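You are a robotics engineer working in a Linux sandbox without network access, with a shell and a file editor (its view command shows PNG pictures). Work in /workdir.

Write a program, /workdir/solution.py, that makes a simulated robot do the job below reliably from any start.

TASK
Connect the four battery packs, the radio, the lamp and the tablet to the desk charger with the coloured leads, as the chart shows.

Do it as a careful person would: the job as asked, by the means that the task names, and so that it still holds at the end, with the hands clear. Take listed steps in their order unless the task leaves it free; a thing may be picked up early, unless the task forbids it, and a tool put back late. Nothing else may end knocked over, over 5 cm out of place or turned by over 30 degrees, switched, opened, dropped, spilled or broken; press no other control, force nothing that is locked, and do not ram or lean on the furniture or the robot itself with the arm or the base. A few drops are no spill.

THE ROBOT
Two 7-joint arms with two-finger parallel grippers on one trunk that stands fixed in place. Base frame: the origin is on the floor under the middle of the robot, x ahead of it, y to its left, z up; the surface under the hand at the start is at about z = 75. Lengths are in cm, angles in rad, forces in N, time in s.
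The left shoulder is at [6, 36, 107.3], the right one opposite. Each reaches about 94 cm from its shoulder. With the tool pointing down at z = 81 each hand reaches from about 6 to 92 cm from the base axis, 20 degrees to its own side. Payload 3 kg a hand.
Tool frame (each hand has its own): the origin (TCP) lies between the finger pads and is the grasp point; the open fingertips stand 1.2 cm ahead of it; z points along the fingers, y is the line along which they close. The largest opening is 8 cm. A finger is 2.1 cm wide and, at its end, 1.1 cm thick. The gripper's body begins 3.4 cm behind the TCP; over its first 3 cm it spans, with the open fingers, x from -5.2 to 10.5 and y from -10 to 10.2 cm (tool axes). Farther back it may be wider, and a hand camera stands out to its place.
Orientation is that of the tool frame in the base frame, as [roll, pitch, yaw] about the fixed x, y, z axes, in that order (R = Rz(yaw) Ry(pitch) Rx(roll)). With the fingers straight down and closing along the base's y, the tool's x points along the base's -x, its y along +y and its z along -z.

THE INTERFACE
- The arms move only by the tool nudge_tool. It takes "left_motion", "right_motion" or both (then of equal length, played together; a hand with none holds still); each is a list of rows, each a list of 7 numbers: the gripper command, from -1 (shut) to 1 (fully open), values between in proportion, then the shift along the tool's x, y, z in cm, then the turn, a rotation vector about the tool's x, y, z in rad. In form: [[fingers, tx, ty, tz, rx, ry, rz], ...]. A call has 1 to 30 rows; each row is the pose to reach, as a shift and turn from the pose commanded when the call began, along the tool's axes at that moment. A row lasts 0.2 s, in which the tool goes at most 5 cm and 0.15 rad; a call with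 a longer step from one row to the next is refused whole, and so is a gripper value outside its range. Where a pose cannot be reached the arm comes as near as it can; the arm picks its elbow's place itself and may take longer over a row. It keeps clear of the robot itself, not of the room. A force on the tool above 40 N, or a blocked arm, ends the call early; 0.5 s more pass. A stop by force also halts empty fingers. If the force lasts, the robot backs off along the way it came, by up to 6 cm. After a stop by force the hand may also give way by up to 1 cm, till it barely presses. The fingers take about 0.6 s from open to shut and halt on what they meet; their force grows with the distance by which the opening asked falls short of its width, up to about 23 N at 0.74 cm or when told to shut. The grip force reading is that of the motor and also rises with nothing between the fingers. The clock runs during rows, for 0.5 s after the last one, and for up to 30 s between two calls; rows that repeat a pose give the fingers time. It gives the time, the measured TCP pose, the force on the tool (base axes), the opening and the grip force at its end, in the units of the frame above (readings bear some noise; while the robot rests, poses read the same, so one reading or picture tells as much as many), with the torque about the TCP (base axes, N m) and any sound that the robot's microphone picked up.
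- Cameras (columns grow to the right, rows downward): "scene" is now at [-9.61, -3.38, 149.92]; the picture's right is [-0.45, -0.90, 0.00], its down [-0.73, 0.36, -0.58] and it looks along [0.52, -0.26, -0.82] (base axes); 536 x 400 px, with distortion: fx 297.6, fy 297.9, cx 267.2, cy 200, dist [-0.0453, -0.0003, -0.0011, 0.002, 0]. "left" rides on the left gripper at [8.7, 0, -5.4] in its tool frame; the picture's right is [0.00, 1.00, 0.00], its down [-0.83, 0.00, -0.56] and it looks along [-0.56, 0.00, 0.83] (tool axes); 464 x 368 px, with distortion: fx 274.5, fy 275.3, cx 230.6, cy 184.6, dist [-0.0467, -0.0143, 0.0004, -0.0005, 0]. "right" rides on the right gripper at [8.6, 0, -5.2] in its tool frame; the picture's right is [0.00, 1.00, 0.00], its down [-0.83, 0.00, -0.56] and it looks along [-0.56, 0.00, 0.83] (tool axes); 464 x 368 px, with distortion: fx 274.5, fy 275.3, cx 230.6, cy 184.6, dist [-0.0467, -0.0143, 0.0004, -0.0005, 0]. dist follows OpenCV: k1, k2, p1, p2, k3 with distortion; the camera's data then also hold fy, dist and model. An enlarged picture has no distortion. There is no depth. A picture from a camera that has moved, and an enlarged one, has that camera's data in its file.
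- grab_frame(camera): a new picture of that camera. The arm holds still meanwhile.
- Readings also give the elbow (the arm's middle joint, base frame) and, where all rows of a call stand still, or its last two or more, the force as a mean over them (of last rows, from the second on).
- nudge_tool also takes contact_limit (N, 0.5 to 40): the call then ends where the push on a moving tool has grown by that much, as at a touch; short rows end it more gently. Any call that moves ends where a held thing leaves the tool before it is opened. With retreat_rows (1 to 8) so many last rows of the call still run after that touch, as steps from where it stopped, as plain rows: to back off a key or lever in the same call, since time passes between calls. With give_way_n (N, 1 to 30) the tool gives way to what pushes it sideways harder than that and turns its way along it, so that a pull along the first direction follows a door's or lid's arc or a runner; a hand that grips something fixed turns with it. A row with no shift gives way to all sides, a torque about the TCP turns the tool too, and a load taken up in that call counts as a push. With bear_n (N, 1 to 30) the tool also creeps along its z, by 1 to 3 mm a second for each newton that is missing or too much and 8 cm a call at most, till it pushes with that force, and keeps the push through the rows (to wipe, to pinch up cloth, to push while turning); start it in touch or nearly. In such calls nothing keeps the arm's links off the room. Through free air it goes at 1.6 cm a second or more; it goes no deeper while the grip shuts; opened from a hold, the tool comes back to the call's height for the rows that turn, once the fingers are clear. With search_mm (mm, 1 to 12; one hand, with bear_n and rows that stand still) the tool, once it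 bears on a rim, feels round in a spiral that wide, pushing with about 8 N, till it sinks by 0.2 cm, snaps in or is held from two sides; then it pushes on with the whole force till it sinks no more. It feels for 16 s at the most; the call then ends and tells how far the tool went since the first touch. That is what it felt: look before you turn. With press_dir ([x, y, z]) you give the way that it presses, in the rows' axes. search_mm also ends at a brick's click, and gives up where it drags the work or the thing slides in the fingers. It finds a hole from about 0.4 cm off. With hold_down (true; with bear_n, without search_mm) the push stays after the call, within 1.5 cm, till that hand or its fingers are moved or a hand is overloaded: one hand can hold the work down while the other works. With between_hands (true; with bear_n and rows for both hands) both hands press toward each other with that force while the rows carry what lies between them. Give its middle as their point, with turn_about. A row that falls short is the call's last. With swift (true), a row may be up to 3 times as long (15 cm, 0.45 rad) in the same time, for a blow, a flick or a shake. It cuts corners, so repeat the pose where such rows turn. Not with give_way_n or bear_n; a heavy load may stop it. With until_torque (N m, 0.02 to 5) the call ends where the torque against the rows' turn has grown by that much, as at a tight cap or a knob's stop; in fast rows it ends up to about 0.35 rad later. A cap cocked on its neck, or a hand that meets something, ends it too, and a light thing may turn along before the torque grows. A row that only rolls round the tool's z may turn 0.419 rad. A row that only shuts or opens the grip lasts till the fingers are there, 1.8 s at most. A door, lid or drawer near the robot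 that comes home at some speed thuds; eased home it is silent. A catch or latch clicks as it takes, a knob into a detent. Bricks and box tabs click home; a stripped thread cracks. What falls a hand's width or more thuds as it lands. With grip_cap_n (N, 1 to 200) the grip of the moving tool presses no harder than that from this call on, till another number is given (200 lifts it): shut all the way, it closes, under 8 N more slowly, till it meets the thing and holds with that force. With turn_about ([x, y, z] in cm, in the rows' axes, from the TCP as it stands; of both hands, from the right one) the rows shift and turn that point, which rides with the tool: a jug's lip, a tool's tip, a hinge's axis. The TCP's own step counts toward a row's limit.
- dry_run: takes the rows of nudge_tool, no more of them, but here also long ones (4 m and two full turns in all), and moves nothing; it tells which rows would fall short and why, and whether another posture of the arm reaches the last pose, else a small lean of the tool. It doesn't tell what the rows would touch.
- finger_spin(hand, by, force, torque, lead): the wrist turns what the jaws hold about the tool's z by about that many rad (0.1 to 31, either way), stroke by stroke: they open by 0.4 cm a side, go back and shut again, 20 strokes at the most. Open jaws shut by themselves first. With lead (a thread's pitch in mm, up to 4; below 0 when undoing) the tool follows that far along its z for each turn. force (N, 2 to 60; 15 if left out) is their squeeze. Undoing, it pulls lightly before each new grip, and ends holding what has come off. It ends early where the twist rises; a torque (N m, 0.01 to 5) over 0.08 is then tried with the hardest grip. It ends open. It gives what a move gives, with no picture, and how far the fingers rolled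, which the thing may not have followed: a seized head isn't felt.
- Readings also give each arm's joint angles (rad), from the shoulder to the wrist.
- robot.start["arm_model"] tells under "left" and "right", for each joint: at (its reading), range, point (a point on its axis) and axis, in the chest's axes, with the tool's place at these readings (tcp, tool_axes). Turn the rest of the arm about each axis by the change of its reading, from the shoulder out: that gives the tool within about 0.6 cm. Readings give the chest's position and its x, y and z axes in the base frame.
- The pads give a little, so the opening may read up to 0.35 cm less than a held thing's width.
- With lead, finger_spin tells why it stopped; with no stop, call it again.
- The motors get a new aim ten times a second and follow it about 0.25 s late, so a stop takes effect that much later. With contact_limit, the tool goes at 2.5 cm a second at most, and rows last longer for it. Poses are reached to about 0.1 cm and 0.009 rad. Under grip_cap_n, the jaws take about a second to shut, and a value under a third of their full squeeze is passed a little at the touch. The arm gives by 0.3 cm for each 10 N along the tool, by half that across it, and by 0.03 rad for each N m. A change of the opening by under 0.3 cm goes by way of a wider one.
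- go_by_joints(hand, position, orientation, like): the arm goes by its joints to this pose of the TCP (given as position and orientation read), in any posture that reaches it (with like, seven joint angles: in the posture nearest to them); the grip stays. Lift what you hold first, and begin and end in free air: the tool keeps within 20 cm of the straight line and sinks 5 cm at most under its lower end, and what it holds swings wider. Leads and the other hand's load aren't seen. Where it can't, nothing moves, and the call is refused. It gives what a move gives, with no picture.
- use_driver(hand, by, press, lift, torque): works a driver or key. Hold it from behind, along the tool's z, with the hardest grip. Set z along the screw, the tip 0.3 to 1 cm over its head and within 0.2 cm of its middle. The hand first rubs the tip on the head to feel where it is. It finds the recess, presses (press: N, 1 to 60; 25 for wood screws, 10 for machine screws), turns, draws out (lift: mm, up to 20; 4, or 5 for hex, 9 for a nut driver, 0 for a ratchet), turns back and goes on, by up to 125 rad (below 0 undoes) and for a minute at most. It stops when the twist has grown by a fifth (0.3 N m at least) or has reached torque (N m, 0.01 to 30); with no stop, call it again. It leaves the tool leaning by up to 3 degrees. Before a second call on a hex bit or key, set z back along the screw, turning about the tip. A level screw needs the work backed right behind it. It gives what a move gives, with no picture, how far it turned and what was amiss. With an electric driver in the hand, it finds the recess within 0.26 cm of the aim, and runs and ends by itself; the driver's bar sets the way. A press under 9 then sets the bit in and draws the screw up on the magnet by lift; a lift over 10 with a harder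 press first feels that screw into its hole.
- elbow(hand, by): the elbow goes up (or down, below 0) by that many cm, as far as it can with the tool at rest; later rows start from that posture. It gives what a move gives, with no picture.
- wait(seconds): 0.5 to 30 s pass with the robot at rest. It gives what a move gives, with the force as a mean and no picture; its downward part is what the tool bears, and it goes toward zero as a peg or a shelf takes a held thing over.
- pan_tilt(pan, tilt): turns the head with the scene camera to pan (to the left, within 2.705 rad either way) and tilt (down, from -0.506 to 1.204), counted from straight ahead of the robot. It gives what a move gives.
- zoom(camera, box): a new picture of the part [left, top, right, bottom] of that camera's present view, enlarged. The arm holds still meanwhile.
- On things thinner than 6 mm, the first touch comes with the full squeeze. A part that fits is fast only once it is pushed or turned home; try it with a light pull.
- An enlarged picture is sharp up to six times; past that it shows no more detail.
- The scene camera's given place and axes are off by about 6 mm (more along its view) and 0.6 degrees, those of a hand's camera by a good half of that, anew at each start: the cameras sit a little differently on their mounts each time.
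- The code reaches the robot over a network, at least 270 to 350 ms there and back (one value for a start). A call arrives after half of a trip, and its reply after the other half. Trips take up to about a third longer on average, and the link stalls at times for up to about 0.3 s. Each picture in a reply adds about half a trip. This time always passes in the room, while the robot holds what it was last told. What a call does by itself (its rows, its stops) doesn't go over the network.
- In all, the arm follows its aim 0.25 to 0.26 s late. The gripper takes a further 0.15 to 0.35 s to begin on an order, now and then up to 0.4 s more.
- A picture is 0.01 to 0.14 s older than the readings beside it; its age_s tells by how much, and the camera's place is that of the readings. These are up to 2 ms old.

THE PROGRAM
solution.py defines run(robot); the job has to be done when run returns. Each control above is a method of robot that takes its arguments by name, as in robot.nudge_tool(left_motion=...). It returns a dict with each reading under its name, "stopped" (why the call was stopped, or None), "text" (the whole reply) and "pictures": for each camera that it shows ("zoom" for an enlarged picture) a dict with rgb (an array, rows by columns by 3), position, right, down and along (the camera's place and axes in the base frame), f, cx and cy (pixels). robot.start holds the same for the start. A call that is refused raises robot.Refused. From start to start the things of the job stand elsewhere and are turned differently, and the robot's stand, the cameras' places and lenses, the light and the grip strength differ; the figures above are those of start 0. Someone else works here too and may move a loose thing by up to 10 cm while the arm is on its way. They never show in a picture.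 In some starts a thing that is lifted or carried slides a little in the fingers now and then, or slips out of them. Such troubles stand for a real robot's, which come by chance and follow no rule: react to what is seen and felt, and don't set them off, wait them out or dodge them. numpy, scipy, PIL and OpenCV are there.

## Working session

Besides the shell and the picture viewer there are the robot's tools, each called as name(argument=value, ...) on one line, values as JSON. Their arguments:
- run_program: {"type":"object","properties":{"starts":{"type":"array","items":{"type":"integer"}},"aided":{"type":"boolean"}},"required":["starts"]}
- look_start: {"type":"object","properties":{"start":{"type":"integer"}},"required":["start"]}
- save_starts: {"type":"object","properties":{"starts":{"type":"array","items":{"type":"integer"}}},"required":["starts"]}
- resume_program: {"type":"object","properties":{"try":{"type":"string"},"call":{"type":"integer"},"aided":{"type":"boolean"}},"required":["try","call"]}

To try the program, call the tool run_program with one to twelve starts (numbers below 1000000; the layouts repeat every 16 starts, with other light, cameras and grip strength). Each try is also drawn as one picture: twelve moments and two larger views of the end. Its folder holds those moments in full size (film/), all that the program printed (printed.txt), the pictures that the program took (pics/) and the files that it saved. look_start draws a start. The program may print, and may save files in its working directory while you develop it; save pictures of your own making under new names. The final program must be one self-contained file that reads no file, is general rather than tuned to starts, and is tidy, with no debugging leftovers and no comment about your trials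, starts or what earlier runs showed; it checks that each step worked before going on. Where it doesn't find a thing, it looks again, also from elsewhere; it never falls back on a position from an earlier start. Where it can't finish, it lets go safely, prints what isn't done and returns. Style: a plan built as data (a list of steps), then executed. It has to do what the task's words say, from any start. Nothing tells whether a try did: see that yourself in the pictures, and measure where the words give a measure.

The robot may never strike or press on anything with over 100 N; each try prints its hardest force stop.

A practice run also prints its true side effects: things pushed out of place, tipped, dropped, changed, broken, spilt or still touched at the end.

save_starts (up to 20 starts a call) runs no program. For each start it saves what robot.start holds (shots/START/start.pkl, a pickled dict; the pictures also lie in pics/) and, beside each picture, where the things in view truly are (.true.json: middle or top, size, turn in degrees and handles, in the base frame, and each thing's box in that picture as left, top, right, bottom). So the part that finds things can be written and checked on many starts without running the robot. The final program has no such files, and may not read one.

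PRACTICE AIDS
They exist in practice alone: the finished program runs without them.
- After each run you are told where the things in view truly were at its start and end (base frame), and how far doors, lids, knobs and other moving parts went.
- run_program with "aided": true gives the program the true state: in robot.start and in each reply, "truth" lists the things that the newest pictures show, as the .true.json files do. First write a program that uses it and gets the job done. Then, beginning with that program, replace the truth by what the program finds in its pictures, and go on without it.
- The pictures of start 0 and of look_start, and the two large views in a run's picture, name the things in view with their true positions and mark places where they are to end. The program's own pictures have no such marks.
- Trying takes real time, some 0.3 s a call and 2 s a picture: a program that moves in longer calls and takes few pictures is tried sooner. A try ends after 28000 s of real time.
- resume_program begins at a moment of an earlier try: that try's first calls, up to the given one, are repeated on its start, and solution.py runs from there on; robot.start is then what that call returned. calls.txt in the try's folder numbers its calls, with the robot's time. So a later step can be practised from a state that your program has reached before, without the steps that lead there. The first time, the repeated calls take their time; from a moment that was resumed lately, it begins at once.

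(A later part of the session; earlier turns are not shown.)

```bash
cd /workdir && cat src/50_job.py src/60_plan.py
```

```text
# ---------------------------------------------------------------- the work

# where the sockets are looked at from: place along the row from the packs' middle, yaw, pitch, roll
STATIONS = ((0, 0, -0.1, 0), (-2, 0.5, 0.4, -0.25), (1, -0.2, 0.35, 0), (-10, -0.6, 0.1, 0.2), (-20, 0, 0.45, 0),
            (-23, 0.7, 0.1, -0.2), (-30, -0.7, 0.1, 0.25), (-42, -0.3, 0.35, 0.1), (-38, 0.3, 0.3, 0.2),
            (-50, -0.1, 0.4, 0.15), (-52, -0.6, 0.1, 0), (-54, -0.3, 0.2, 0.25))
MORE_STATIONS = ((-54, -0.2, 0.45, 0.25), (-46, 0, 0.2, 0.1), (-36, -0.2, 0.45, 0), (-26, 0.2, 0.3, 0),
                 (-16, -0.2, 0.3, 0), (-4, 0, 0.45, 0), (1, 0.2, 0.3, -0.1))
OVERVIEWS = ((42, -15, 112), (50, 0, 114), (36, 0, 110), (55, -15, 116))
HOVER, CARRY_HEIGHT, FREEING_LIFT, TOW_PULL, SNAG_FORCE = 4.5, 8.0, 17.0, 14.0, 2.2
UPRIGHT = attitude(0, -0.1)


class Blocked(Trouble):
    """The plug can't be taken up where it lies."""


class Askew(Trouble):
    """The plug stands on its side."""


class Snagged(Trouble):
    """The lead or the hand caught on something."""


class Lost(Trouble):
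    """The plug isn't in any picture."""


def within_reach(position, rotation):
    """The pose, drawn toward the shoulder if the arm would be stretched, or away from it if the arm would be cramped."""
    toward = (SHOULDER - position) * (1, 1, 0)
    shift = 1.2 * max(0, 2.5 - spare_reach(position, rotation)) - max(0, 13 - spare_fold(position, rotation))
    return position + toward / np.linalg.norm(toward) * shift, rotation


class Worker:
    """Does the steps of the plan with the right hand."""

    def __init__(self, robot):
        self.robot, self.hand = robot, Hand(robot, "right")
        self.desk = self.tint = self.held = None
        self.colour_of, self.partner, self.order = {}, {}, ()
        self.holds, self.snags, self.stuck = {}, dict.fromkeys(COLOURS, 0), []
        self.askew, self.pressed = {}, []

    # ---- getting to know the desk

    def make_room(self):
        """Takes the left hand out of the way."""
        left = Hand(self.robot, "left")
        left.move((np.array([38, left.position[1], 110]), attitude()), [30, 48, 108], step=4)

    def survey(self):
        """Finds the sockets and reads the chart."""
        for place in OVERVIEWS:
            self.hand.move((place, attitude()))
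            packs = find_packs(self.hand.picture())
            if packs is not None and self.find_sockets(packs):
                return self.read_chart()
        raise Trouble("the sockets weren't found")

    def find_sockets(self, packs):
        hand, views = self.hand, []
        face, middle, height = packs + SOCKET_HEIGHT * UP
        hand.arm.wall = middle - WALL_BESIDE_PACKS
        hand.reach(hand.aim, (np.array([face - 14, middle - 4, height + 20]), attitude(0, 0.2)))
        for stations in (STATIONS, MORE_STATIONS):
            for along, *angles in stations:
                target = np.array([face, middle + along, height])
                pose = within_reach(*pose_to_see(target - 1.4 * UP, 19, attitude(*angles)))
                with contextlib.suppress(Awkward):
                    hand.reach(hand.aim, pose, then=[(pose[0] + 4 * LEFT, UPRIGHT)])
                    views.append(hand.picture(target, 22))
            for band, scatter in ((2.0, 1.5), (1.0, 0.4), (1.0, 0.25)):
                sightings = [s for view in views
                             for s in spot_sockets(view, face, (middle - 66, middle + 10), (height - band, height + band))]
                groups = group_sightings(sightings, scatter) if sightings else []
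                if len(groups) < 6:
                    break
                hand.mount, places = calibrate(groups, hand.mount)
                face, _, height = np.median(places, 0)
                for view in views:
                    view.set_mount(hand.mount)
            else:
                sockets = name_sockets(groups, places)
                if sockets:
                    self.desk = Desk(sockets)
                    hand.arm.wall = self.desk.wall
                    log("DESK", hand.mount, self.desk.face, self.desk.top, places.T); keep("desk", (hand.mount, sockets))  #DBG
                    return True
        hand.shift(15 * UP)
        return False

    def read_chart(self):
        for back, aside, pitch in ((30, 0, 0.5), (28, 6, 0.45), (32, -6, 0.55), (34, -12, 0.5), (34, 12, 0.5), (24, 0, 0.35)):
            middle = self.desk.sockets["port A"] + (18, aside - 1, 15)
            self.travel(middle + (-back, 0, 22), attitude(0, pitch), opening=8)
            chart = read_chart(self.hand.picture(middle, 54), middle)
            log("CHART", chart)  #DBG
            if chart:
                for colour, (port, device) in chart.items():
                    self.colour_of.update({port: colour, device: colour})
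                    self.partner.update({port: device, device: port})
                    self.desk.expect_loop(colour, (port, device))
                return
        raise Trouble("the chart couldn't be read")

    # ---- moving and looking

    def upright(self, position):
        """A pose near this place, in the open and with the wrist well bent, from which the arm can go anywhere."""
        x, y, z = position
        x = np.clip(x, SHOULDER[0] + 28, self.desk.face - 13)
        return self.desk.off_the_wall(np.array([x, y, max(z, self.desk.top + CARRY_HEIGHT)]), UPRIGHT)

    def travel(self, position, rotation, step=3.0, then=(), **options):
        """Up, across and down again, clear of the devices and the wall; true if the hand got there."""
        hand = self.hand
        rise = self.desk.top + CARRY_HEIGHT - hand.aim[0][2]
        if rise > 1 and options.get("opening", 0) > hand.opening:
            hand.shift(rise * UP, step=1.0, rest=0)
        if angle_between(hand.aim[1], UPRIGHT) > 0.3 or hand.arm.slack(hand.joints) < 0.3:
            try:
                if not self.cross(self.upright(hand.aim[0]), step=step, **options):
                    return False
            except Awkward:
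                self.unwind()
        then = [*then, self.upright(position)]
        with contextlib.suppress(Awkward):
            return self.cross((position, rotation), step=step, then=then, **options)
        return self.detour(then[-1], step=step, **options) and self.cross((position, rotation), step=step, then=then, **options)

    def detour(self, goal, **options):
        """Goes to an upright pose; if the elbow can't swing round for that, the hand first rises to where it can."""
        with contextlib.suppress(Awkward):
            return self.cross(goal, **options)
        log("DETOUR")  #DBG
        low = self.upright(self.hand.aim[0])
        return self.hand.reach((low[0] + 10 * UP, UPRIGHT), low, goal, **options)

    def cross(self, goal, step, **options):
        hand, desk = self.hand, self.desk
        for z in desk.top + CARRY_HEIGHT + np.arange(0, 19, 3):
            ends = [(np.array([*at[:2], max(at[2], z)]), turned) for at, turned in (hand.aim, goal)]
            across = [desk.off_the_wall(*pose) for pose in ends[:1] + poses_along(ends[0], ends[1:], step - 0.5)]
            if desk.room(*map(np.array, zip(*across)), np.full(len(across), hand.width)).min() > 0.8:
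                break
        return hand.reach(*across, goal, step=step, **options)

    def unwind(self):
        """Leaves a posture that leads nowhere: first out to where the arm has room, then up, then by the joints."""
        hand, desk = self.hand, self.desk
        log("UNWIND")  #DBG
        (x, y, z), rotation = hand.aim
        out = desk.off_the_wall(np.array([desk.face - 13, y, max(z, desk.top + CARRY_HEIGHT)]), rotation)[0]
        if not hand.move(np.array([x, y, max(z, desk.top + 4)]), out, np.r_[out[:2], desk.top + 16], step=1.5):
            raise Awkward("the hand can't rise")
        pose = desk.off_the_wall(np.array([desk.face - 15, y, desk.top + 18]), UPRIGHT, 5.0)
        hand.go_by_joints(pose, hand.arm.easy_posture(pose, hand.joints))

    def look(self, target=None, span=None, ignored=None):
        """A picture with its colours sorted, but not within the `ignored` hulls: the devices and their plugs."""
        view, desk = self.hand.picture(target, span), self.desk
        view.hidden += desk.shapes() + [plug.corners(0.2) for plug in desk.plugged.values()] if ignored is None else ignored
        table = desk.table[::5, ::5]
        if self.tint is None:
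            shade, seen = view.sample(table)
            self.tint = np.median(shade[seen], 0)
            log("TINT", self.tint); keep("tint", self.tint)  #DBG
        return view.sort_colours(self.tint, table)

    def look_down(self, place, height, span=None):
        """A picture of the table around a place, from nearly straight above."""
        desk, rotation = self.desk, attitude(0, -0.25)
        eye = np.array([min(place[0] - 0.2 * height, desk.face - 12), place[1], desk.top + height])
        self.travel(*desk.off_the_wall(*within_reach(eye - rotation @ CAMERA_IN_TOOL, rotation)), opening=8)
        view = self.look(place if span else None, span)
        desk.note_leads(view)
        return view

    def sockets_for(self, colour):
        return [socket for socket, its in self.colour_of.items() if its == colour]

    def loose(self, colour):
        """The sockets that still wait for a plug of this colour."""
        return [socket for socket in self.sockets_for(colour) if socket not in self.desk.plugged]

    def leads_before(self, colour):
        """The sockets of each lead that is connected before this one."""
        return [self.sockets_for(other) for other in COLOURS if other not in self.order[self.order.index(colour):]]

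    def in_the_way(self, socket, leads):
        """How far the plug for this socket, or its cable near it, lies within the loops of these leads."""
        if socket not in self.desk.lying:
            return -np.inf
        return self.desk.intrusion(leads, np.array([self.desk.lying[socket].point(along) for along in (0.5, -4, -8)])).max()

    def connected(self):
        """The sockets of each lead that is plugged in at both ends."""
        return [self.sockets_for(colour) for colour in COLOURS if not self.loose(colour)]

    def entangled(self, socket):
        """How far back the plug for this socket has to be drawn to be clear of the connected leads, or 0."""
        plug, colours = self.desk.lying[socket], [colour for colour in COLOURS if not self.loose(colour)]
        return threaded(self.desk, plug, colours) or 1.5 * hemmed_in(self.desk, plug, colours)

    def open_leads(self):
        return [colour for colour in COLOURS if self.loose(colour)]

    def note_plugs(self, colour, spotted):
        """Keeps where the loose plugs of a lead lie; gives the sockets whose plugs were among the spotted."""
        sockets, lying = self.loose(colour), self.desk.lying
        if colour == "black":  # the shadow along the wall looks like a black lead
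            spotted = [fits for fits in spotted if all(plug.middle[1] > self.desk.wall + 1.5 for plug in fits.values())]
        plugs = best_plugs(spotted, [PLUG_FOR[socket] for socket in sockets])

        def strayed(order):
            return sum(np.linalg.norm(plug.middle - lying[socket].middle) if socket in lying else 10
                       for socket, plug in zip(sockets, order) if plug)

        if PLUG_FOR[sockets[0]] == "round":
            plugs = min(itertools.permutations(plugs), key=strayed)
        found = {socket: plug for socket, plug in zip(sockets, plugs) if plug}
        lying.update(found)
        log("  found", found)  #DBG
        return list(found)

    def scan(self, colours, closer=False):
        """Looks over the whole table for the loose plugs of these leads."""
        desk = self.desk
        height, rows, count = (24, (-8, -21), 4) if closer else (30, (-15.5,), 3)
        places = grid(desk.face + np.array(rows), np.linspace(desk.wall + 14, desk.edge - 14, count), desk.top).reshape(-1, 3)
        if abs(places[-1, 1] - self.hand.position[1]) < abs(places[0, 1] - self.hand.position[1]):
            places = places[::-1]
        return self.look_for(colours, places, height)

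    def look_for(self, colours, places, height):
        """Looks down at these places for the loose plugs of these leads; gives the sockets whose plugs were seen."""
        desk, spotted = self.desk, {colour: [] for colour in colours}
        for place in places:
            with contextlib.suppress(Awkward):
                view = self.look_down(place, height)
                for colour in colours:
                    kinds = [PLUG_FOR[socket] for socket in self.loose(colour)]
                    spotted[colour] += spot_plugs(view, colour, kinds, desk.table[:, desk.around(place, 21)[1]])
        return [socket for colour in colours for socket in self.note_plugs(colour, spotted[colour])]

    def find_plugs(self):
        """Finds all loose plugs, with a closer look if one is missing."""
        colours = self.open_leads()
        if len(self.scan(colours)) < sum(len(self.loose(colour)) for colour in colours):
            self.scan(colours, closer=True)

    def search(self, socket, closer):
        """Scans the table for the plug for this socket; true if it is seen, or a round one that serves as well."""
        seen = self.scan([self.colour_of[socket]], closer)
        if seen and socket not in seen and PLUG_FOR[socket] == "round":
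            self.desk.lying[socket] = self.desk.lying.pop(seen[0])
            return True
        return socket in seen

    def locate(self, socket):
        """The plug for this socket in a fresh picture from above, and that picture."""
        colour, desk = self.colour_of[socket], self.desk
        kinds = [PLUG_FOR[its] for its in self.loose(colour)]
        for closer in (None, False, True):
            if closer is not None and not self.search(socket, closer):
                continue
            for _ in range(2 if socket in desk.lying else 0):
                place = desk.lying[socket].middle
                view = self.look_down(place, 24, 26)
                if socket not in self.note_plugs(colour, spot_plugs(view, colour, kinds, desk.table[desk.around(place, 14)])):
                    break
                if np.linalg.norm(desk.lying[socket].middle - place) < 5:
                    return desk.lying[socket], view
        desk.lying.pop(socket, None)
        raise Lost("its plug wasn't found")

    # ---- handling a plug

    def pick(self, socket, goal, misses, even_if_entangled):
        """Takes the plug for this socket from the table, in a grip that suits the `goal` socket if there is one."""
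        hand, desk = self.hand, self.desk
        plug, above = self.locate(socket)
        if self.entangled(socket) and not even_if_entangled:
            raise Blocked("its plug is entangled with another lead")
        grasp, most_pitch = self.approach(plug, goal, misses)
        views = [above, self.look(plug.middle, 9)]
< truncated lines 290-532 >
...nd.reach(start, *way, step=1.5, contact_limit=SNAG_FORCE):
            self.give_back(socket, start)
        self.check_hold()
        self.lower(socket)

    def seat(self, socket):
        """Puts the held plug into the socket and lets go of it."""
        desk, colour = self.desk, self.held.colour
        for least_patch in (WEAK_PATCH, FIRM_PATCH):
            self.examine(socket, least_patch)
            if self.push_in(socket):
                desk.plugged[socket], self.holds[socket] = self.held.at(desk.sockets[socket], np.eye(3)), self.held
                del desk.lying[socket]
                if not self.loose(colour):
                    desk.leads[colour] = desk.loops[colour].copy()
                log("DONE", socket)  #DBG
                return self.let_go(max(self.held.width, self.hand.width + 0.1) + 0.3, -self.hand.rotation[:, 2])
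        raise Trouble("the plug didn't snap in")

    def unplug(self, socket):
        """Takes the plug in this socket as it was held before, and pulls it out."""
        hand, desk, held = self.hand, self.desk, self.holds[socket]
        position, rotation = held.hand_pose(desk.sockets[socket], level(*LEANS[desk.way_in(held, socket)]))
        if not self.travel(position - 2.5 * rotation[:, 2], rotation, opening=held.width + 0.7, then=[position, position - 3 * FORWARD]):
            raise Trouble("the hand didn't get over the plug")
        if hand.settle(position, step=0.2, contact_limit=4):
            hand.grip(0)
            if abs(hand.width - held.width) < 0.3 and hand.shift(-2.5 * FORWARD, step=0.2, contact_limit=14):
                self.held, hand.heard_pop = held, False
                del desk.plugged[socket]
                return
        self.let_go(held.width + 0.7, -rotation[:, 2])
        raise Trouble("the lead's other plug can't be pulled out")

    def with_plug(self, socket, goal, action, tries):
        """Takes the plug for this socket and acts with it; after a trouble it tries again in another way."""
        misses = 0
        for attempt in range(tries):
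            log("STEP", action.__name__, socket, self.colour_of[socket], "misses", misses)  #DBG
            try:
                self.pick(socket, goal, misses, even_if_entangled=attempt % 3 == 2)
                return action(socket)
            except Trouble as trouble:
                log("TROUBLE", trouble)  #DBG
                last = trouble
            if isinstance(last, Lost) and (attempt > 2 or self.anchor(socket) is None):
                break
            misses = 0 if self.held else misses + 1
            if self.held:
                self.put_down(socket)
                continue
            try:
                if isinstance(last, Lost):
                    self.haul_in(socket)
                elif isinstance(last, (Blocked, Snagged)) or misses % 2 == 0 and not isinstance(last, Askew):
                    self.drag_out(socket, misses)
            except Trouble as trouble:
                log("TROUBLE in drag", trouble)  #DBG
                last = trouble
        raise last

    def deliver(self, socket):
        """Seats the held plug, after towing the lead's other end out if the hand couldn't get at that."""
        desk, partner = self.desk, self.partner[socket]
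        other = desk.lying.get(partner)
        if other and not plan_grasp(desk, left_lying(other, desk.sockets[socket]), partner):
            if other.middle[1] < desk.wall + 20 or not plan_drag(desk, other, desk.sockets[socket]):
                with contextlib.suppress(Awkward):
                    self.desk.lying[partner] = self.tow(socket, other)
        self.seat(socket)

    # ---- the steps

    def plug_in(self, socket):
        """Brings the right plug to this socket and pushes it home, unless it is there already."""
        if socket not in self.desk.plugged:
            self.stuck.append(socket)
            self.with_plug(socket, socket, self.deliver, tries=6)
            self.stuck = [other for other in self.stuck if other != socket]

    def pull_through(self, socket):
        """Tows the plug for this socket into the open by the lead's other plug, which is pulled out for that if it is in."""
        desk, partner = self.desk, self.partner[socket]
        log("PULL THROUGH", socket)  #DBG
        self.snags[self.colour_of[socket]] += 2
        try:
            if partner in desk.plugged:
                self.unplug(partner)
            else:
                self.pick(partner, None, 0, even_if_entangled=True)
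            self.carry(partner, *self.upright(self.hand.aim[0]))
            self.tow(partner, desk.lying[socket])
        finally:
            if self.held:
                self.put_down(partner)

    def park(self, socket):
        """Takes the plug for this socket out of the way of the leads that come before its own."""
        self.with_plug(socket, None, self.slide_back, tries=3)

    def make_way(self, socket):
        """Parks the plugs that have come to lie where the loop of this socket's lead will be."""
        desk, colour = self.desk, self.colour_of[socket]
        lead, later = self.sockets_for(colour), [other for other in self.order[self.order.index(colour) + 1:] if self.loose(other)]
        middle = np.array([desk.face - 14, np.mean([desk.sockets[its][1] for its in lead]), desk.top])
        for its in self.look_for(later, [middle], 30) if later else ():
            if self.in_the_way(its, [lead]) > 1.5:
                log("MAKE WAY", its, round(float(self.in_the_way(its, [lead])), 1))  #DBG
                with contextlib.suppress(Trouble):
                    self.park(its)

    def inspect(self):
        """Looks at every plug in its socket, from more sides if it isn't seen; notes those that are askew or out."""
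        desk, self.askew, self.hand.heard_pop = self.desk, {}, False
        for group in (DEVICES[:4], PORTS[:4], PORTS[4:], DEVICES[4:6], DEVICES[6:]):
            unseen = [socket for socket in group if socket in desk.plugged]
            for offset, pitch in (((1.5, 0, 13), -0.25), ((3, 0, 16), 0.1), ((0, 3, 21), 0.0)):
                with contextlib.suppress(Awkward):
                    unseen = unseen and self.check_seats(unseen, offset, pitch)
            for socket in unseen:
                log("OUT", socket)  #DBG
                del desk.plugged[socket]

    def check_seats(self, sockets, offset, pitch):
        """Takes a picture of the plugs in these sockets and notes the askew ones; gives the sockets that look empty."""
        desk = self.desk
        middle = np.mean([desk.plugged[socket].middle for socket in sockets], 0)
        self.travel(*desk.off_the_wall(*within_reach(middle + offset, attitude(0, pitch))), opening=8)
        view = self.look(middle, 18, desk.shapes())
        fits = {socket: fit_seated(desk.plugged[socket], view) for socket in sockets}
        self.askew.update({socket: seen for socket, seen in fits.items() if seen and misfit(seen, desk.plugged[socket]) > 1})
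        log("ASKEW", {s: self.askew[s] for s in sockets if s in self.askew}) if set(sockets) & set(self.askew) else 0  #DBG
        return [socket for socket, seen in fits.items() if not seen]

    def press_home(self, socket):
        """Straightens a plug that sits askew and pushes it home, with the fingers astride its cable."""
        hand = self.hand
        self.pressed.append(socket)
        rotation, opening, astride, in_line = plan_press(self.desk, self.askew[socket], socket)
        if not self.travel(astride + 3.5 * UP, rotation, opening=opening, then=[astride, in_line + 2 * FORWARD]):
            raise Trouble("the hand didn't get over the plug")
        hand.move(astride + 1.5 * UP, step=1.0, rest=2)
        hand.settle(astride, step=0.2, contact_limit=3)
        if hand.position[2] < astride[2] + 0.4:
            hand.move(np.r_[in_line[:2], hand.aim[0][2]], opening=0.7, step=0.15, rest=3, contact_limit=8)
            hand.move(np.r_[in_line[0] + 2, in_line[1], hand.aim[0][2]], step=0.15, contact_limit=14)
            hand.shift(-0.4 * FORWARD, opening=1.4, step=0.1)
        hand.shift(3.5 * UP, step=0.5, rest=0)

    def withdraw(self):
        """Takes the hand away from the work, empty."""
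        if self.held:
            self.put_down(next(s for s in self.loose(self.held.colour) if PLUG_FOR[s] == self.held.kind))
        if self.desk:
            try:
                self.travel(self.desk.sockets["port A"] + (-20, 0, 26), attitude(), opening=8)
            except Awkward:
                self.hand.shift(10 * UP)
# ---------------------------------------------------------------- the plan

Step = namedtuple("Step", "action socket")
ROUNDS = 7


def order_ends(worker, colour):
    """The lead's two sockets in the order that disturbs its other end least; round plugs may swap sockets."""
    desk, lying = worker.desk, worker.desk.lying
    sockets = worker.loose(colour)
    if sum(socket in lying for socket in sockets) < 2:
        return sorted(sockets, key=lambda socket: socket not in lying)
    plugs = [lying[socket] for socket in sockets]
    options = []
    for pairing in (plugs, plugs[::-1]) if plugs[0].kind == "round" else (plugs,):
        for (first, plug), (second, other) in itertools.permutations(zip(sockets, pairing)):
            goal = desk.sockets[first]
            before, between, after = plug.middle[1] - other.middle[1], goal[1] - other.middle[1], goal[1] - desk.sockets[second][1]
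            cost = 2 * (before * between < 0) + 0.7 * (between * after < 0) + max(0, abs(between) - 15) / 6
            cost += 3 * (before * between < 0 and between * after < 0)
            cost += (abs(between) < 3) * (6 if other.middle[0] > desk.face - 8 else 1.5)
            grasps = plan_grasp(desk, plug, first), plan_grasp(desk, left_lying(other, goal), second)
            cost += (grasps[0].cost if grasps[0] else 50) + (grasps[1].cost if grasps[1] else 5)
            options.append((cost, {first: plug, second: other}))
    log("ENDS", colour, [(round(float(c), 1), [(s, round(float(p.middle[1]), 1)) for s, p in o.items()]) for c, o in options])  #DBG
    best = min(options, key=lambda option: option[0])[1]
    lying.update(best)
    return list(best)


def hindrance(worker, earlier, later):
    """How much harder it is to take up a lead that lies under a later one."""
    desk = worker.desk
    cost = min(3, np.sum(desk.cuts(earlier) & (desk.leads[later] > 0.6)) / 12)
    for plug in filter(None, map(worker.desk.lying.get, worker.loose(earlier))):
        zone = plug.front + grid(np.linspace(-3, 0.5, 15), np.linspace(-1.8, 1.8, 19), 0) @ plug.axes.T
        cost += 10 * desk.look_up(desk.leads[later], zone).mean()
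    return cost


def order_leads(worker):
    """The open leads in the order in which the fewest plugs have to make way for the others' loops."""
    colours = worker.open_leads()
    pairs = list(itertools.permutations(colours, 2))
    hindrances = {pair: hindrance(worker, *pair) for pair in pairs}
    depths = {(earlier, socket): worker.in_the_way(socket, [worker.sockets_for(earlier)])
              for earlier, later in pairs for socket in worker.loose(later)}
    sockets = {colour: worker.loose(colour) for colour in colours}

    def cost(order):
        retreats = [max(depths[earlier, socket] for earlier in order[:number])
                    for number, colour in enumerate(order) if number for socket in sockets[colour]]
        return sum(1 + retreat / 6 for retreat in retreats if retreat > 0) + sum(map(hindrances.get, itertools.combinations(order, 2)))

    order = min(itertools.permutations(colours), key=cost)
    log("ORDER", order, round(float(cost(order)), 1), {p: round(float(hindrances[p]), 1) for p in itertools.combinations(order, 2) if hindrances[p] > 0.3})  #DBG
    return order


def plan_freeing(worker):
    """A step for each lead with a plug that was seen, but couldn't be got to its socket."""
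    stuck, worker.stuck = {worker.colour_of[socket]: socket for socket in worker.stuck if socket in worker.desk.lying}, []
    return [Step(Worker.pull_through, socket) for socket in stuck.values()]


def plan_parking(worker):
    """A step for each plug that would get under the loop of an earlier lead; the farthest back go first."""
    worker.order = order_leads(worker)
    sockets = [socket for colour in worker.order for socket in worker.loose(colour)
               if worker.in_the_way(socket, worker.leads_before(colour)) > 0]
    sockets.sort(key=lambda socket: worker.desk.lying[socket].middle[0])
    log("PARK", [(s, worker.colour_of[s], round(float(worker.in_the_way(s, worker.leads_before(worker.colour_of[s]))), 1)) for s in sockets])  #DBG
    return [Step(Worker.park, socket) for socket in sockets]


def plan_leads(worker):
    """Lead by lead, for each open socket: clear the place for the loop, then plug in; the first end gets a second chance."""
    worker.order, plan = order_leads(worker), []
    for colour in worker.order:
        ends = order_ends(worker, colour)
        plan += [Step(action, socket) for socket in ends for action in (Worker.make_way, Worker.plug_in)]
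        plan += [Step(Worker.plug_in, socket) for socket in ends[:-1]]
    log("PLAN", [s.socket for s in plan if s.action is Worker.make_way])  #DBG
    return plan


def plan_pressing(worker):
    """A step for each plug that sits askew in its socket, unless it was pressed twice already."""
    return [Step(Worker.press_home, socket) for socket in worker.askew if worker.pressed.count(socket) < 2]


def execute(worker, plan):
    """Does the steps in their order; breaks off if a plug is heard to come out of its socket."""
    for step in plan:
        if worker.hand.heard_pop:
            return
        try:
            step.action(worker, step.socket)
        except Trouble as trouble:
            print(f"{step.socket}: {trouble}")
            log("GAVE UP", step, trouble)  #DBG


def run(robot):
    worker = Worker(robot)
    try:
        worker.make_room()
        worker.survey()
        for _ in range(ROUNDS):
            if worker.open_leads():
                execute(worker, plan_freeing(worker))
                for planner in (plan_parking, plan_leads):
                    worker.find_plugs()
                    execute(worker, planner(worker))
            elif plan_pressing(worker):
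                execute(worker, plan_pressing(worker))
            else:
                break
            worker.inspect()
    except (Trouble, robot.Refused) as trouble:
        print("Stopped:", trouble)
        log(traceback.format_exc())  #DBG
    with contextlib.suppress(Trouble):
        worker.withdraw()
    plugged = worker.desk.plugged if worker.desk else {}
    missing = [socket for socket in PLUG_FOR
               if socket not in plugged or misfit(worker.askew.get(socket, plugged[socket]), plugged[socket]) > 2]
    print("Not plugged in, or not fully: " + ", ".join(missing) if missing else "All leads are connected.")
    log("END", missing)  #DBG
```

```bash
cd /workdir && sed -n 286,535p src/50_job.py
```

```text
        if self.entangled(socket) and not even_if_entangled:
            raise Blocked("its plug is entangled with another lead")
        grasp, most_pitch = self.approach(plug, goal, misses)
        views = [above, self.look(plug.middle, 9)]
        lying, leaning = (fit_plug(plug, views, spread) for spread in (LYING, LEANING))
        closer = leaning if leaning.match > lying.match + 0.04 else lying
        log("    second look", lying, leaning)  #DBG
        if closer.match < 0.4:
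            raise Trouble("the plug isn't where it was seen")
        if closer.match > 0.7:
            plug, grasp = closer, plan_grasp(desk, closer, goal, misses, most_pitch) or grasp
        on_edge = plug.kind == "round" and abs(leaning.roll) > 0.3
        if not self.close_on(grasp, plug.width, 0.37 if on_edge else 0.0):
            if plug.kind != "round" and abs(hand.width + 0.08 - plug.height) < 0.15:
                self.turn_over(socket, plug, misses)
                raise Askew("the plug stands on its side")
            hand.grip(max(hand.width, plug.width) + 1)
            raise Trouble("the fingers don't hold it alone")
        held = plug.seen_from(hand.position, hand.rotation)
        along = held.axes[:, 0] * (1, 0, 1) / np.hypot(*held.axes[::2, 0])
        self.held = held.at(held.point(-1.4) * (1, 0, 1) + 1.4 * along, np.c_[along, LEFT, np.cross(along, LEFT)])
        self.held.spin = np.pi / 4 * (hand.width > plug.width + 0.1)
        back = max(0, plug.point(plug.tip)[0] - (desk.face - 4))
        hand.move(hand.aim[0] + 1.3 * UP, hand.aim[0] + (-back, 0, 1.8), step=0.5, rest=0, contact_limit=SNAG_FORCE)
        if self.anchor(socket) is None and (misses > 1 or self.in_the_way(socket, self.connected()) > 1):
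            self.free_lead(socket)

    def approach(self, plug, goal, misses):
        """Brings the hand over a plug, with less pitch if the arm is cramped; gives the grasp and the pitch allowed."""
        for most_pitch in (0.6, 0.25, 0.1, -0.1):
            grasp = plan_grasp(self.desk, plug, goal, misses, most_pitch)
            if grasp:
                with contextlib.suppress(Awkward):
                    self.hover(grasp)
                    return grasp, most_pitch
        raise Blocked("the plug lies out of the hand's reach")

    def turn_over(self, socket, plug, attempt):
        """Gets a plug that the fingers hold on its side to lie flat: takes the twist out of its cable, or tips it over."""
        hand, anchor = self.hand, self.anchor(socket)
        if anchor is None or attempt % 3 == 2:
            return self.topple(plug, (-1) ** attempt)
        log("UNTWIST")  #DBG
        self.held = plug.seen_from(hand.position, hand.rotation)
        hand.shift(1.8 * UP, step=0.5, rest=0, contact_limit=SNAG_FORCE)
        self.put_down(socket, anchor - (18, np.copysign(12, plug.middle[1] - anchor[1]), 0))

    def topple(self, plug, side):
        """Opens the fingers and tips over the plug between them."""
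        hand, desk = self.hand, self.desk
        log("TOPPLE")  #DBG
        hand.grip(plug.width + 1)
        lowest = finger_points(*hand.aim, hand.width)[:, 2].min()
        start = hand.aim[0] + (desk.top + 0.65 * plug.width - lowest) * UP
        sweep = side * (hand.width / 2 + 1.2) * hand.rotation[:, 1] * (1, 1, 0)
        end = start + sweep if desk.room(start + sweep, hand.rotation, hand.width) > 0.2 else start - sweep
        hand.move(start, end, step=0.4, contact_limit=SNAG_FORCE)

    def free_lead(self, socket):
        """Lifts the held plug high, so that its lead slips out from under others."""
        hand, desk = self.hand, self.desk
        log("FREE")  #DBG
        low = self.upright(hand.aim[0] + 4 * FORWARD)
        self.carry(socket, *low)
        tilted = desk.off_the_wall(low[0] + 2 * UP, attitude(0, np.clip(self.held_pitch() + 0.1, 0, 0.45)))
        with contextlib.suppress(Awkward):
            hand.reach(low, tilted, low[0] + FREEING_LIFT * UP, step=2.0, contact_limit=SNAG_FORCE)
            hand.move(tilted, low, step=1.5)
        self.check_hold()

    def hover(self, grasp, then=()):
        if not self.travel(grasp.position + HOVER * UP, grasp.rotation, opening=grasp.opening, then=[grasp.position, *then]):
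            raise Trouble("the hand didn't get over the plug")

    def close_on(self, grasp, width, excess=0.1):
        """Comes down around a plug or cable of that width and shuts the fingers; true if they hold just that."""
        hand = self.hand
        hand.move((grasp.position + HOVER * UP, grasp.rotation), grasp.position + 1.5 * UP, opening=grasp.opening, step=1.2, rest=2)
        if hand.settle(grasp.position + 0.25 * UP, step=0.2, contact_limit=2.5):
            hand.settle(grasp.position, step=0.07, contact_limit=2.5)
        log("    touch off", hand.position - grasp.position)  #DBG
        if hand.position[2] > grasp.position[2] + 0.45:
            raise Trouble("something is under the fingers")
        slant = abs(hand.rotation[2, 1])
        while hand.opening > width + 2.2 or slant > 0.05 and hand.opening > width + 0.31:
            narrower = max(width + 0.3, hand.opening - 1.6)
            hand.shift(-UP * (hand.opening - narrower) / 2 * slant, opening=narrower, rest=1, contact_limit=6)
        hand.grip(0)
        return -0.27 < hand.width - width < excess

    def hardest_pull(self, colour):
        """The force at which to stop drawing this lead; it is raised for one that keeps catching."""
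        return SNAG_FORCE * min(max(1, self.snags[colour]), 4)

    def drag(self, colour, grasp, poses):
        """Pinches a cable, takes it along these poses and lets go of it; true if it didn't catch on the way."""
        hand = self.hand
        self.hover(grasp, then=poses[-1:])
        if not self.close_on(grasp._replace(position=grasp.position - 0.07 * UP), 2 * CABLE_RADIUS):
            self.let_go(hand.width + 1)
            raise Trouble("the fingers don't hold its cable alone")
        arrived = hand.follow(poses, contact_limit=self.hardest_pull(colour))
        self.snags[colour] += not arrived
        hand.shift(-0.8 * UP, step=0.3, contact_limit=2.5)
        self.let_go(1.2)
        return arrived

    def drag_out(self, socket, misses):
        """Draws a plug that the fingers can't get at into the open by its cable."""
        desk, plug = self.desk, self.desk.lying[socket]
        self.look_down(plug.point(-7), 30)
        plan = plan_drag(desk, plug, self.anchor(socket), misses - 1, self.entangled(socket))
        if plan is None:
            raise Trouble("its cable is out of the hand's reach")
        grasp, poses, drawn = plan
        if self.drag(plug.colour, grasp, poses):
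            desk.lying[socket] = drawn

    def haul_in(self, socket):
        """Draws a plug that is out of sight, as over the table's edge, toward the other end of its lead."""
        other = self.desk.plugged[self.partner[socket]]
        self.look_down(other.point(-14), 34)
        plan = plan_haul(self.desk, other)
        if plan is None:
            raise Trouble("its plug wasn't found, and its cable is out of the hand's reach")
        self.drag(other.colour, *plan)

    def anchor(self, socket):
        """Where the other end of this socket's lead is plugged in, or None."""
        partner = self.desk.plugged.get(self.partner[socket])
        return partner.middle if partner else None

    def carry(self, socket, position, rotation):
        """Brings the held plug there."""
        start = self.hand.aim
        if not self.travel(position, rotation, step=2.0, contact_limit=self.hardest_pull(self.held.colour)):
            self.give_back(socket, start)
        self.check_hold()

    def give_back(self, socket, start):
        """After a snag, takes the held plug back the way it came, and sets it down if it came from the table."""
        hand = self.hand
        log("CAUGHT")  #DBG
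        self.snags[self.held.colour] += 1
        above = np.r_[start[0][:2], max(start[0][2], hand.aim[0][2])], start[1]
        with contextlib.suppress(Awkward):
            hand.reach(hand.aim, above, start, step=1.5, contact_limit=2 * SNAG_FORCE)
        if start[0][2] < self.desk.top + CARRY_HEIGHT - 2:
            self.lower(socket)
        raise Snagged("the lead or the hand caught on something")

    def check_hold(self):
        if self.hand.width < self.held.width - 0.4:
            raise Trouble("the plug slipped out")
        if self.hand.width > self.held.width + self.held.spin / 2 + 0.1:
            raise Trouble("something is caught beside the plug")

    def tow(self, socket, other):
        """Draws the lead's other plug into the open by the held one."""
        desk, start = self.desk, other.middle
        side = 1 if start[1] < (desk.wall + desk.edge) / 2 else -1
        back = min(start[0] - max(desk.face - 31, SHOULDER[0] + 28), CABLE_LENGTH)
        across = np.sqrt((CABLE_LENGTH + 3 + TOW_PULL) ** 2 - back ** 2)
        goal = np.array([start[0] - back, np.clip(start[1] + side * across, desk.wall + 13, desk.edge), desk.top + CARRY_HEIGHT])
        self.carry(socket, goal, attitude(0, 0.1))
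        toward = (goal - start) * (1, 1, 0)
        distance = np.linalg.norm(toward)
        return other.at(other.front + toward / distance * max(0, distance - CABLE_LENGTH - 3), other.axes)

    def examine(self, socket, least_patch):
        """Sees how the plug sits in the fingers, with the table behind it."""
        hand, desk = self.hand, self.desk
        place = np.array([desk.face - 13, desk.sockets[socket][1], desk.top + CARRY_HEIGHT])
        self.carry(socket, *desk.off_the_wall(place, UPRIGHT))
        self.held.spin *= hand.width > self.held.width + 0.1
        expected = self.held.carried_by(hand.position, hand.rotation)
        seen = fit_plug(expected, [self.look(expected.middle, 6, []).doubt_around(expected)], HELD)
        log("    held", expected, "->", seen, "by", expected.axes.T @ (seen.front - expected.front))  #DBG
        if seen.match < 0.6:
            raise Trouble("the plug isn't seen between the fingers")
        self.held = seen.seen_from(hand.position, hand.rotation)
        log("    patch", round(patch(self.held), 2), "lean", desk.way_in(self.held, socket))  #DBG
        if patch(self.held) < least_patch or desk.way_in(self.held, socket) is None:
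            raise Trouble("the plug needs a better grip")

    def held_pitch(self):
        """The hand's pitch at which the held plug is level."""
        return np.arctan2(self.held.axes[2, 0], -self.held.axes[0, 0])

    def push_in(self, socket):
        """Pushes the held plug into the socket; true if it snapped in, else it is drawn back."""
        hand, desk, held = self.hand, self.desk, self.held
        axes = level(*LEANS[desk.way_in(held, socket)])
        ready = held.hand_pose(desk.sockets[socket] - held.tip * axes[:, 0] - (0.9, 0, 0.05), axes)
        hand.reach(hand.aim, desk.off_the_wall(ready[0] + (-3, 0, 1), ready[1]), step=1.5, rest=0,
                   then=[ready, ready[0] + 2 * FORWARD, self.upright(ready[0])])
        if not hand.move(ready, step=0.6, rest=2, contact_limit=5):
            hand.shift(-3 * FORWARD, step=0.4)
            return False
        hand.settle()
        self.check_hold()
        hand.shift((held.tip + 1.8) * FORWARD, step=0.15, contact_limit=16)
        log("    pushed", hand.sounds, held.carried_by(hand.position, hand.rotation).front - desk.sockets[socket])  #DBG
        if "snap" not in hand.sounds:
            self.check_hold()
            hand.move(hand.aim[0], rest=1, bear_n=18, search_mm=3, press_dir=[float(v) for v in FORWARD @ hand.rotation])
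            log("    searched", hand.sounds, held.carried_by(hand.position, hand.rotation).front - desk.sockets[socket])  #DBG
        if "snap" in hand.sounds:
            return True
        hand.shift(-3 * FORWARD, step=0.4)
        return False

    def let_go(self, opening, way=UP):
        """Opens the fingers and draws them off what they held."""
        self.hand.grip(opening)
        self.held = None
        self.hand.shift(2.2 * way, step=0.5, rest=0)

    def put_down(self, socket, near=None):
        """Lays the held plug on a free part of the table, near the hand or near a given place."""
        hand, desk, held = self.hand, self.desk, self.held
        if hand.width > held.height - 0.3:
            spot = desk.free_spot(held.colour, hand.position if near is None else near, self.anchor(socket)) - 0.7 * FORWARD
            pitch = np.clip(self.held_pitch(), 0, 0.45)
            with contextlib.suppress(Awkward):
                self.travel(spot + (tip_depth(pitch) + 2.5) * UP, attitude(0, pitch), step=2.0, contact_limit=SNAG_FORCE, then=[spot])
        self.lower(socket)

    def lower(self, socket):
        """Sets the held plug on the table under the hand."""
        hand = self.hand
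        lowest = finger_points(hand.position, hand.rotation, hand.width)[:, 2].min()
        hand.shift((self.desk.top + 0.1 - lowest) * UP, step=0.3, contact_limit=2.5)
        self.desk.lying[socket] = self.held.carried_by(hand.position, hand.rotation)
        self.let_go(self.held.width + 0.8)

    def slide_back(self, socket):
        """Takes the held plug low over the table to a place outside the loops that come before its own."""
        hand, desk = self.hand, self.desk
        others = [plug for its, plug in self.desk.lying.items() if its != socket]
        spot = desk.parking_spot(self.desk.lying[socket], self.leads_before(self.held.colour), others)
        log("    spot", spot, "from", self.desk.lying[socket].middle)  #DBG
        pitch = np.clip(self.held_pitch(), 0, 0.45)
        goal = spot - 0.7 * FORWARD + (tip_depth(pitch) + 1.8) * UP, attitude(0, pitch)
        way = [desk.off_the_wall(*pose, 0.6) for pose in poses_along(hand.aim, [goal], 1.0)]
        start = hand.aim
        if not hand.reach(start, *way, step=1.5, contact_limit=SNAG_FORCE):
            self.give_back(socket, start)
        self.check_hold()
        self.lower(socket)
```

run_program(starts=[13,2,0,3])

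```text
start 13: the program ran to its end; ended at 662 s after 264 calls; force stops 0; side effects: none; picture: runs/039_start13/film.png
truly, at the start (base frame, cm): yellow charging lead middle [54.9, 9.8, 75.2]; yellow barrel plug middle [67.1, 12.1, 75.5], turned -91.0 degrees; yellow barrel plug middle [67.0, 7.3, 75.5], turned -91.0 degrees; black charging lead middle [54.1, 3.4, 75.2]; black barrel plug middle [66.4, 3.8, 75.5], turned -99.0 degrees; black barrel plug middle [65.6, -0.9, 75.5], turned -99.0 degrees; red charging lead middle [55.4, -4.7, 76.5]; red barrel plug middle [67.4, -2.7, 75.5], turned -103.0 degrees; red barrel plug middle [67.1, -7.5, 75.5], turned -46.0 degrees; blue charging lead middle [54.4, -9.7, 75.3]; blue barrel plug middle [65.9, -14.3, 75.5], turned -125.0 degrees; blue barrel plug middle [63.1, -18.2, 75.5], turned -123.0 degrees; green charging lead middle [56.8, -29.5, 75.2]; green flat plug middle [69.0, -28.0, 75.4], turned -94.0 degrees; green small plug middle [68.6, -32.8, 75.4], turned -94.0 degrees; orange charging lead middle [52.5, -44.0, 75.2]
truly, at the end (base frame, cm): yellow charging lead middle [54.9, 9.8, 75.2]; yellow barrel plug middle [67.1, 12.1, 75.5], turned -91.0 degrees; yellow barrel plug middle [67.0, 7.3, 75.5], turned -91.0 degrees; black charging lead middle [66.1, 4.4, 77.2]; black barrel plug middle [75.3, -4.5, 78.5], turned -87.0 degrees; black barrel plug middle [75.3, 10.3, 78.5], turned -90.0 degrees; red charging lead middle [64.6, -4.1, 76.4]; red barrel plug middle [75.3, 6.9, 78.6], turned -90.0 degrees; red barrel plug middle [75.3, -13.2, 78.6], turned -90.0 degrees; blue charging lead middle [54.1, -10.0, 75.3]; blue barrel plug middle [66.8, -12.2, 75.6], turned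 -115.0 degrees; blue barrel plug middle [63.1, -18.3, 75.5], turned -121.0 degrees; green charging lead middle [56.8, -29.5, 75.2]; green flat plug middle [69.0, -28.0, 75.4], turned -94.0 degrees; green small plug middle [68.6, -32.8, 75.4], turned -94.0 degrees; orange charging lead middle [52.5, -44.0, 75.2]
0 black
['port 4', 'pack 3', 'port 1', 'pack 2'] {}

start 2: the program ran to its end; ended at 500 s after 214 calls; force stops 0; side effects: none; picture: runs/039_start2/film.png
truly, at the start (base frame, cm): yellow charging lead middle [48.9, 5.9, 75.2]; yellow barrel plug middle [60.7, 9.4, 75.5], turned -85.0 degrees; yellow barrel plug middle [61.1, 4.6, 75.5], turned -85.0 degrees; black charging lead middle [56.6, 0.9, 75.2]; black barrel plug middle [69.1, 2.8, 75.5], turned -106.0 degrees; black barrel plug middle [67.8, -1.9, 75.5], turned -106.0 degrees; red charging lead middle [57.1, -18.4, 75.2]; red barrel plug middle [66.8, -10.9, 75.5], turned -64.0 degrees; red barrel plug middle [69.0, -15.2, 75.5], turned -64.0 degrees; blue charging lead middle [56.5, -33.5, 75.6]; blue barrel plug middle [66.7, -26.7, 75.5], turned -72.0 degrees; blue barrel plug middle [68.2, -31.3, 75.5], turned -72.0 degrees; green charging lead middle [50.0, -29.6, 75.2]; green flat plug middle [61.7, -33.3, 75.4], turned -118.0 degrees; green small plug middle [59.3, -37.4, 75.4], turned -118.0 degrees; orange charging lead middle [45.2, -42.3, 75.2]
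truly, at the end (base frame, cm): yellow charging lead middle [48.9, 5.9, 75.2]; yellow barrel plug middle [60.7, 9.4, 75.5], turned -85.0 degrees; yellow barrel plug middle [61.1, 4.6, 75.5], turned -85.0 degrees; black charging lead middle [56.6, 0.9, 75.2]; black barrel plug middle [69.1, 2.8, 75.5], turned -106.0 degrees; black barrel plug middle [67.8, -1.9, 75.5], turned -106.0 degrees; red charging lead middle [57.1, -18.4, 75.2]; red barrel plug middle [66.8, -10.9, 75.5], turned -64.0 degrees; red barrel plug middle [69.0, -15.2, 75.5], turned -64.0 degrees; blue charging lead middle [55.4, -39.8, 75.4]; blue barrel plug middle [65.6, -28.8, 75.5], turned -56.0 degrees; blue barrel plug middle [67.2, -45.0, 75.6], turned -98.0 degrees; green charging lead middle [59.1, -33.4, 75.6]; green flat plug middle [70.3, -29.9, 75.9], turned 50.0 degrees; green small plug middle [66.2, -48.8, 75.4], turned -126.0 degrees; orange charging lead middle [60.2, -34.5, 76.5]
1 green
['lamp', 'port A'] {}

start 0: the program ran to its end; ended at 579 s after 237 calls; force stops 0; side effects: none; picture: runs/039_start0/film.png
truly, at the start (base frame, cm): yellow charging lead middle [34.5, 1.0, 75.2]; yellow barrel plug middle [46.7, 2.2, 75.5], turned -95.0 degrees; yellow barrel plug middle [46.3, -2.6, 75.5], turned -95.0 degrees; black charging lead middle [41.4, -8.7, 75.2]; black barrel plug middle [52.7, -3.7, 75.5], turned -77.0 degrees; black barrel plug middle [53.8, -8.4, 75.5], turned -77.0 degrees; red charging lead middle [37.9, -17.7, 75.2]; red barrel plug middle [49.4, -13.0, 75.5], turned -79.0 degrees; red barrel plug middle [50.1, -17.8, 75.5], turned -80.0 degrees; blue charging lead middle [32.5, -24.7, 75.3]; blue barrel plug middle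 [44.0, -26.0, 75.5], turned -111.0 degrees; blue barrel plug middle [44.0, -30.7, 75.5], turned -111.0 degrees; green charging lead middle [41.9, -33.6, 75.2]; green flat plug middle [54.1, -35.8, 75.4], turned -111.0 degrees; green small plug middle [52.2, -40.2, 75.4], turned -112.0 degrees; orange charging lead middle [33.3, -44.0, 75.2]
truly, at the end (base frame, cm): yellow charging lead middle [34.5, 1.0, 75.2]; yellow barrel plug middle [46.7, 2.2, 75.5], turned -95.0 degrees; yellow barrel plug middle [46.3, -2.6, 75.5], turned -95.0 degrees; black charging lead middle [41.4, -8.7, 75.2]; black barrel plug middle [52.7, -3.7, 75.5], turned -77.0 degrees; black barrel plug middle [53.8, -8.4, 75.5], turned -77.0 degrees; red charging lead middle [37.9, -17.7, 75.2]; red barrel plug middle [49.4, -13.0, 75.5], turned -79.0 degrees; red barrel plug middle [50.1, -17.8, 75.5], turned -80.0 degrees; blue charging lead middle [32.6, -24.7, 75.3]; blue barrel plug middle [44.0, -26.0, 75.5], turned -114.0 degrees; blue barrel plug middle [44.0, -30.7, 75.5], turned -111.0 degrees; green charging lead middle [42.0, -33.6, 75.2]; green flat plug middle [54.1, -35.9, 75.4], turned -110.0 degrees; green small plug middle [52.2, -40.2, 75.4], turned -112.0 degrees; orange charging lead middle [45.2, -38.9, 76.5]
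2 orange
lamp: the lead's other plug can't be pulled out
['port A', 'port B', 'radio', 'lamp'] {}

start 3: the program ran to its end; ended at 625 s after 243 calls; force stops 1, the hardest at 54 N; side effects: none; picture: runs/039_start3/film.png
truly, at the start (base frame, cm): yellow charging lead middle [44.7, 19.8, 75.4]; yellow barrel plug middle [56.9, 20.3, 75.5], turned -96.0 degrees; yellow barrel plug middle [56.4, 15.7, 75.5], turned -105.0 degrees; black charging lead middle [44.4, 14.1, 75.2]; black barrel plug middle [55.2, 8.5, 75.5], turned -122.0 degrees; black barrel plug middle [52.4, 4.6, 75.5], turned -126.0 degrees; red charging lead middle [40.2, 0.7, 75.2]; red barrel plug middle [52.5, -0.3, 75.5], turned -106.0 degrees; red barrel plug middle [51.2, -4.9, 75.5], turned -106.0 degrees; blue charging lead middle [45.3, -9.3, 75.2]; blue barrel plug middle [57.6, -10.0, 75.5], turned -105.0 degrees; blue barrel plug middle [56.4, -14.7, 75.5], turned -105.0 degrees; green charging lead middle [36.0, -24.9, 75.3]; green flat plug middle [46.5, -19.0, 75.4], turned -68.0 degrees; green small plug middle [48.2, -23.4, 75.4], turned -72.0 degrees; orange charging lead middle [37.5, -30.3, 75.2]
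truly, at the end (base frame, cm): yellow charging lead middle [54.5, -0.3, 77.7]; yellow barrel plug middle [60.3, 8.5, 78.6], turned -90.0 degrees; yellow barrel plug middle [60.3, -5.3, 78.6], turned 143.0 degrees; black charging lead middle [44.5, 12.8, 75.2]; black barrel plug middle [56.6, 9.2, 75.5], turned -126.0 degrees; black barrel plug middle [52.4, 3.1, 75.5], turned -121.0 degrees; red charging lead middle [49.4, 1.6, 76.5]; red barrel plug middle [60.3, 11.9, 78.5], turned -88.0 degrees; red barrel plug middle [60.3, -8.2, 78.5], turned -90.0 degrees; blue charging lead middle [45.2, -10.1, 75.2]; blue barrel plug middle [57.8, -10.0, 75.5], turned -103.0 degrees; blue barrel plug middle [56.4, -14.7, 75.5], turned -104.0 degrees; green charging lead middle [36.0, -24.9, 75.3]; green flat plug middle [46.5, -19.0, 75.4], turned -68.0 degrees; green small plug middle [48.2, -23.4, 75.4], turned -72.0 degrees; orange charging lead middle [37.5, -30.3, 75.2]
3 yellow
pack 4: the arm can't get there clear of the wall and of itself
['port 4', 'pack 3', 'pack 4', 'port 3'] {'port 3': yellow round [61.42 -5.23 78.67] ypr [ 0.04  0.   -0.  ] m0.76}
```

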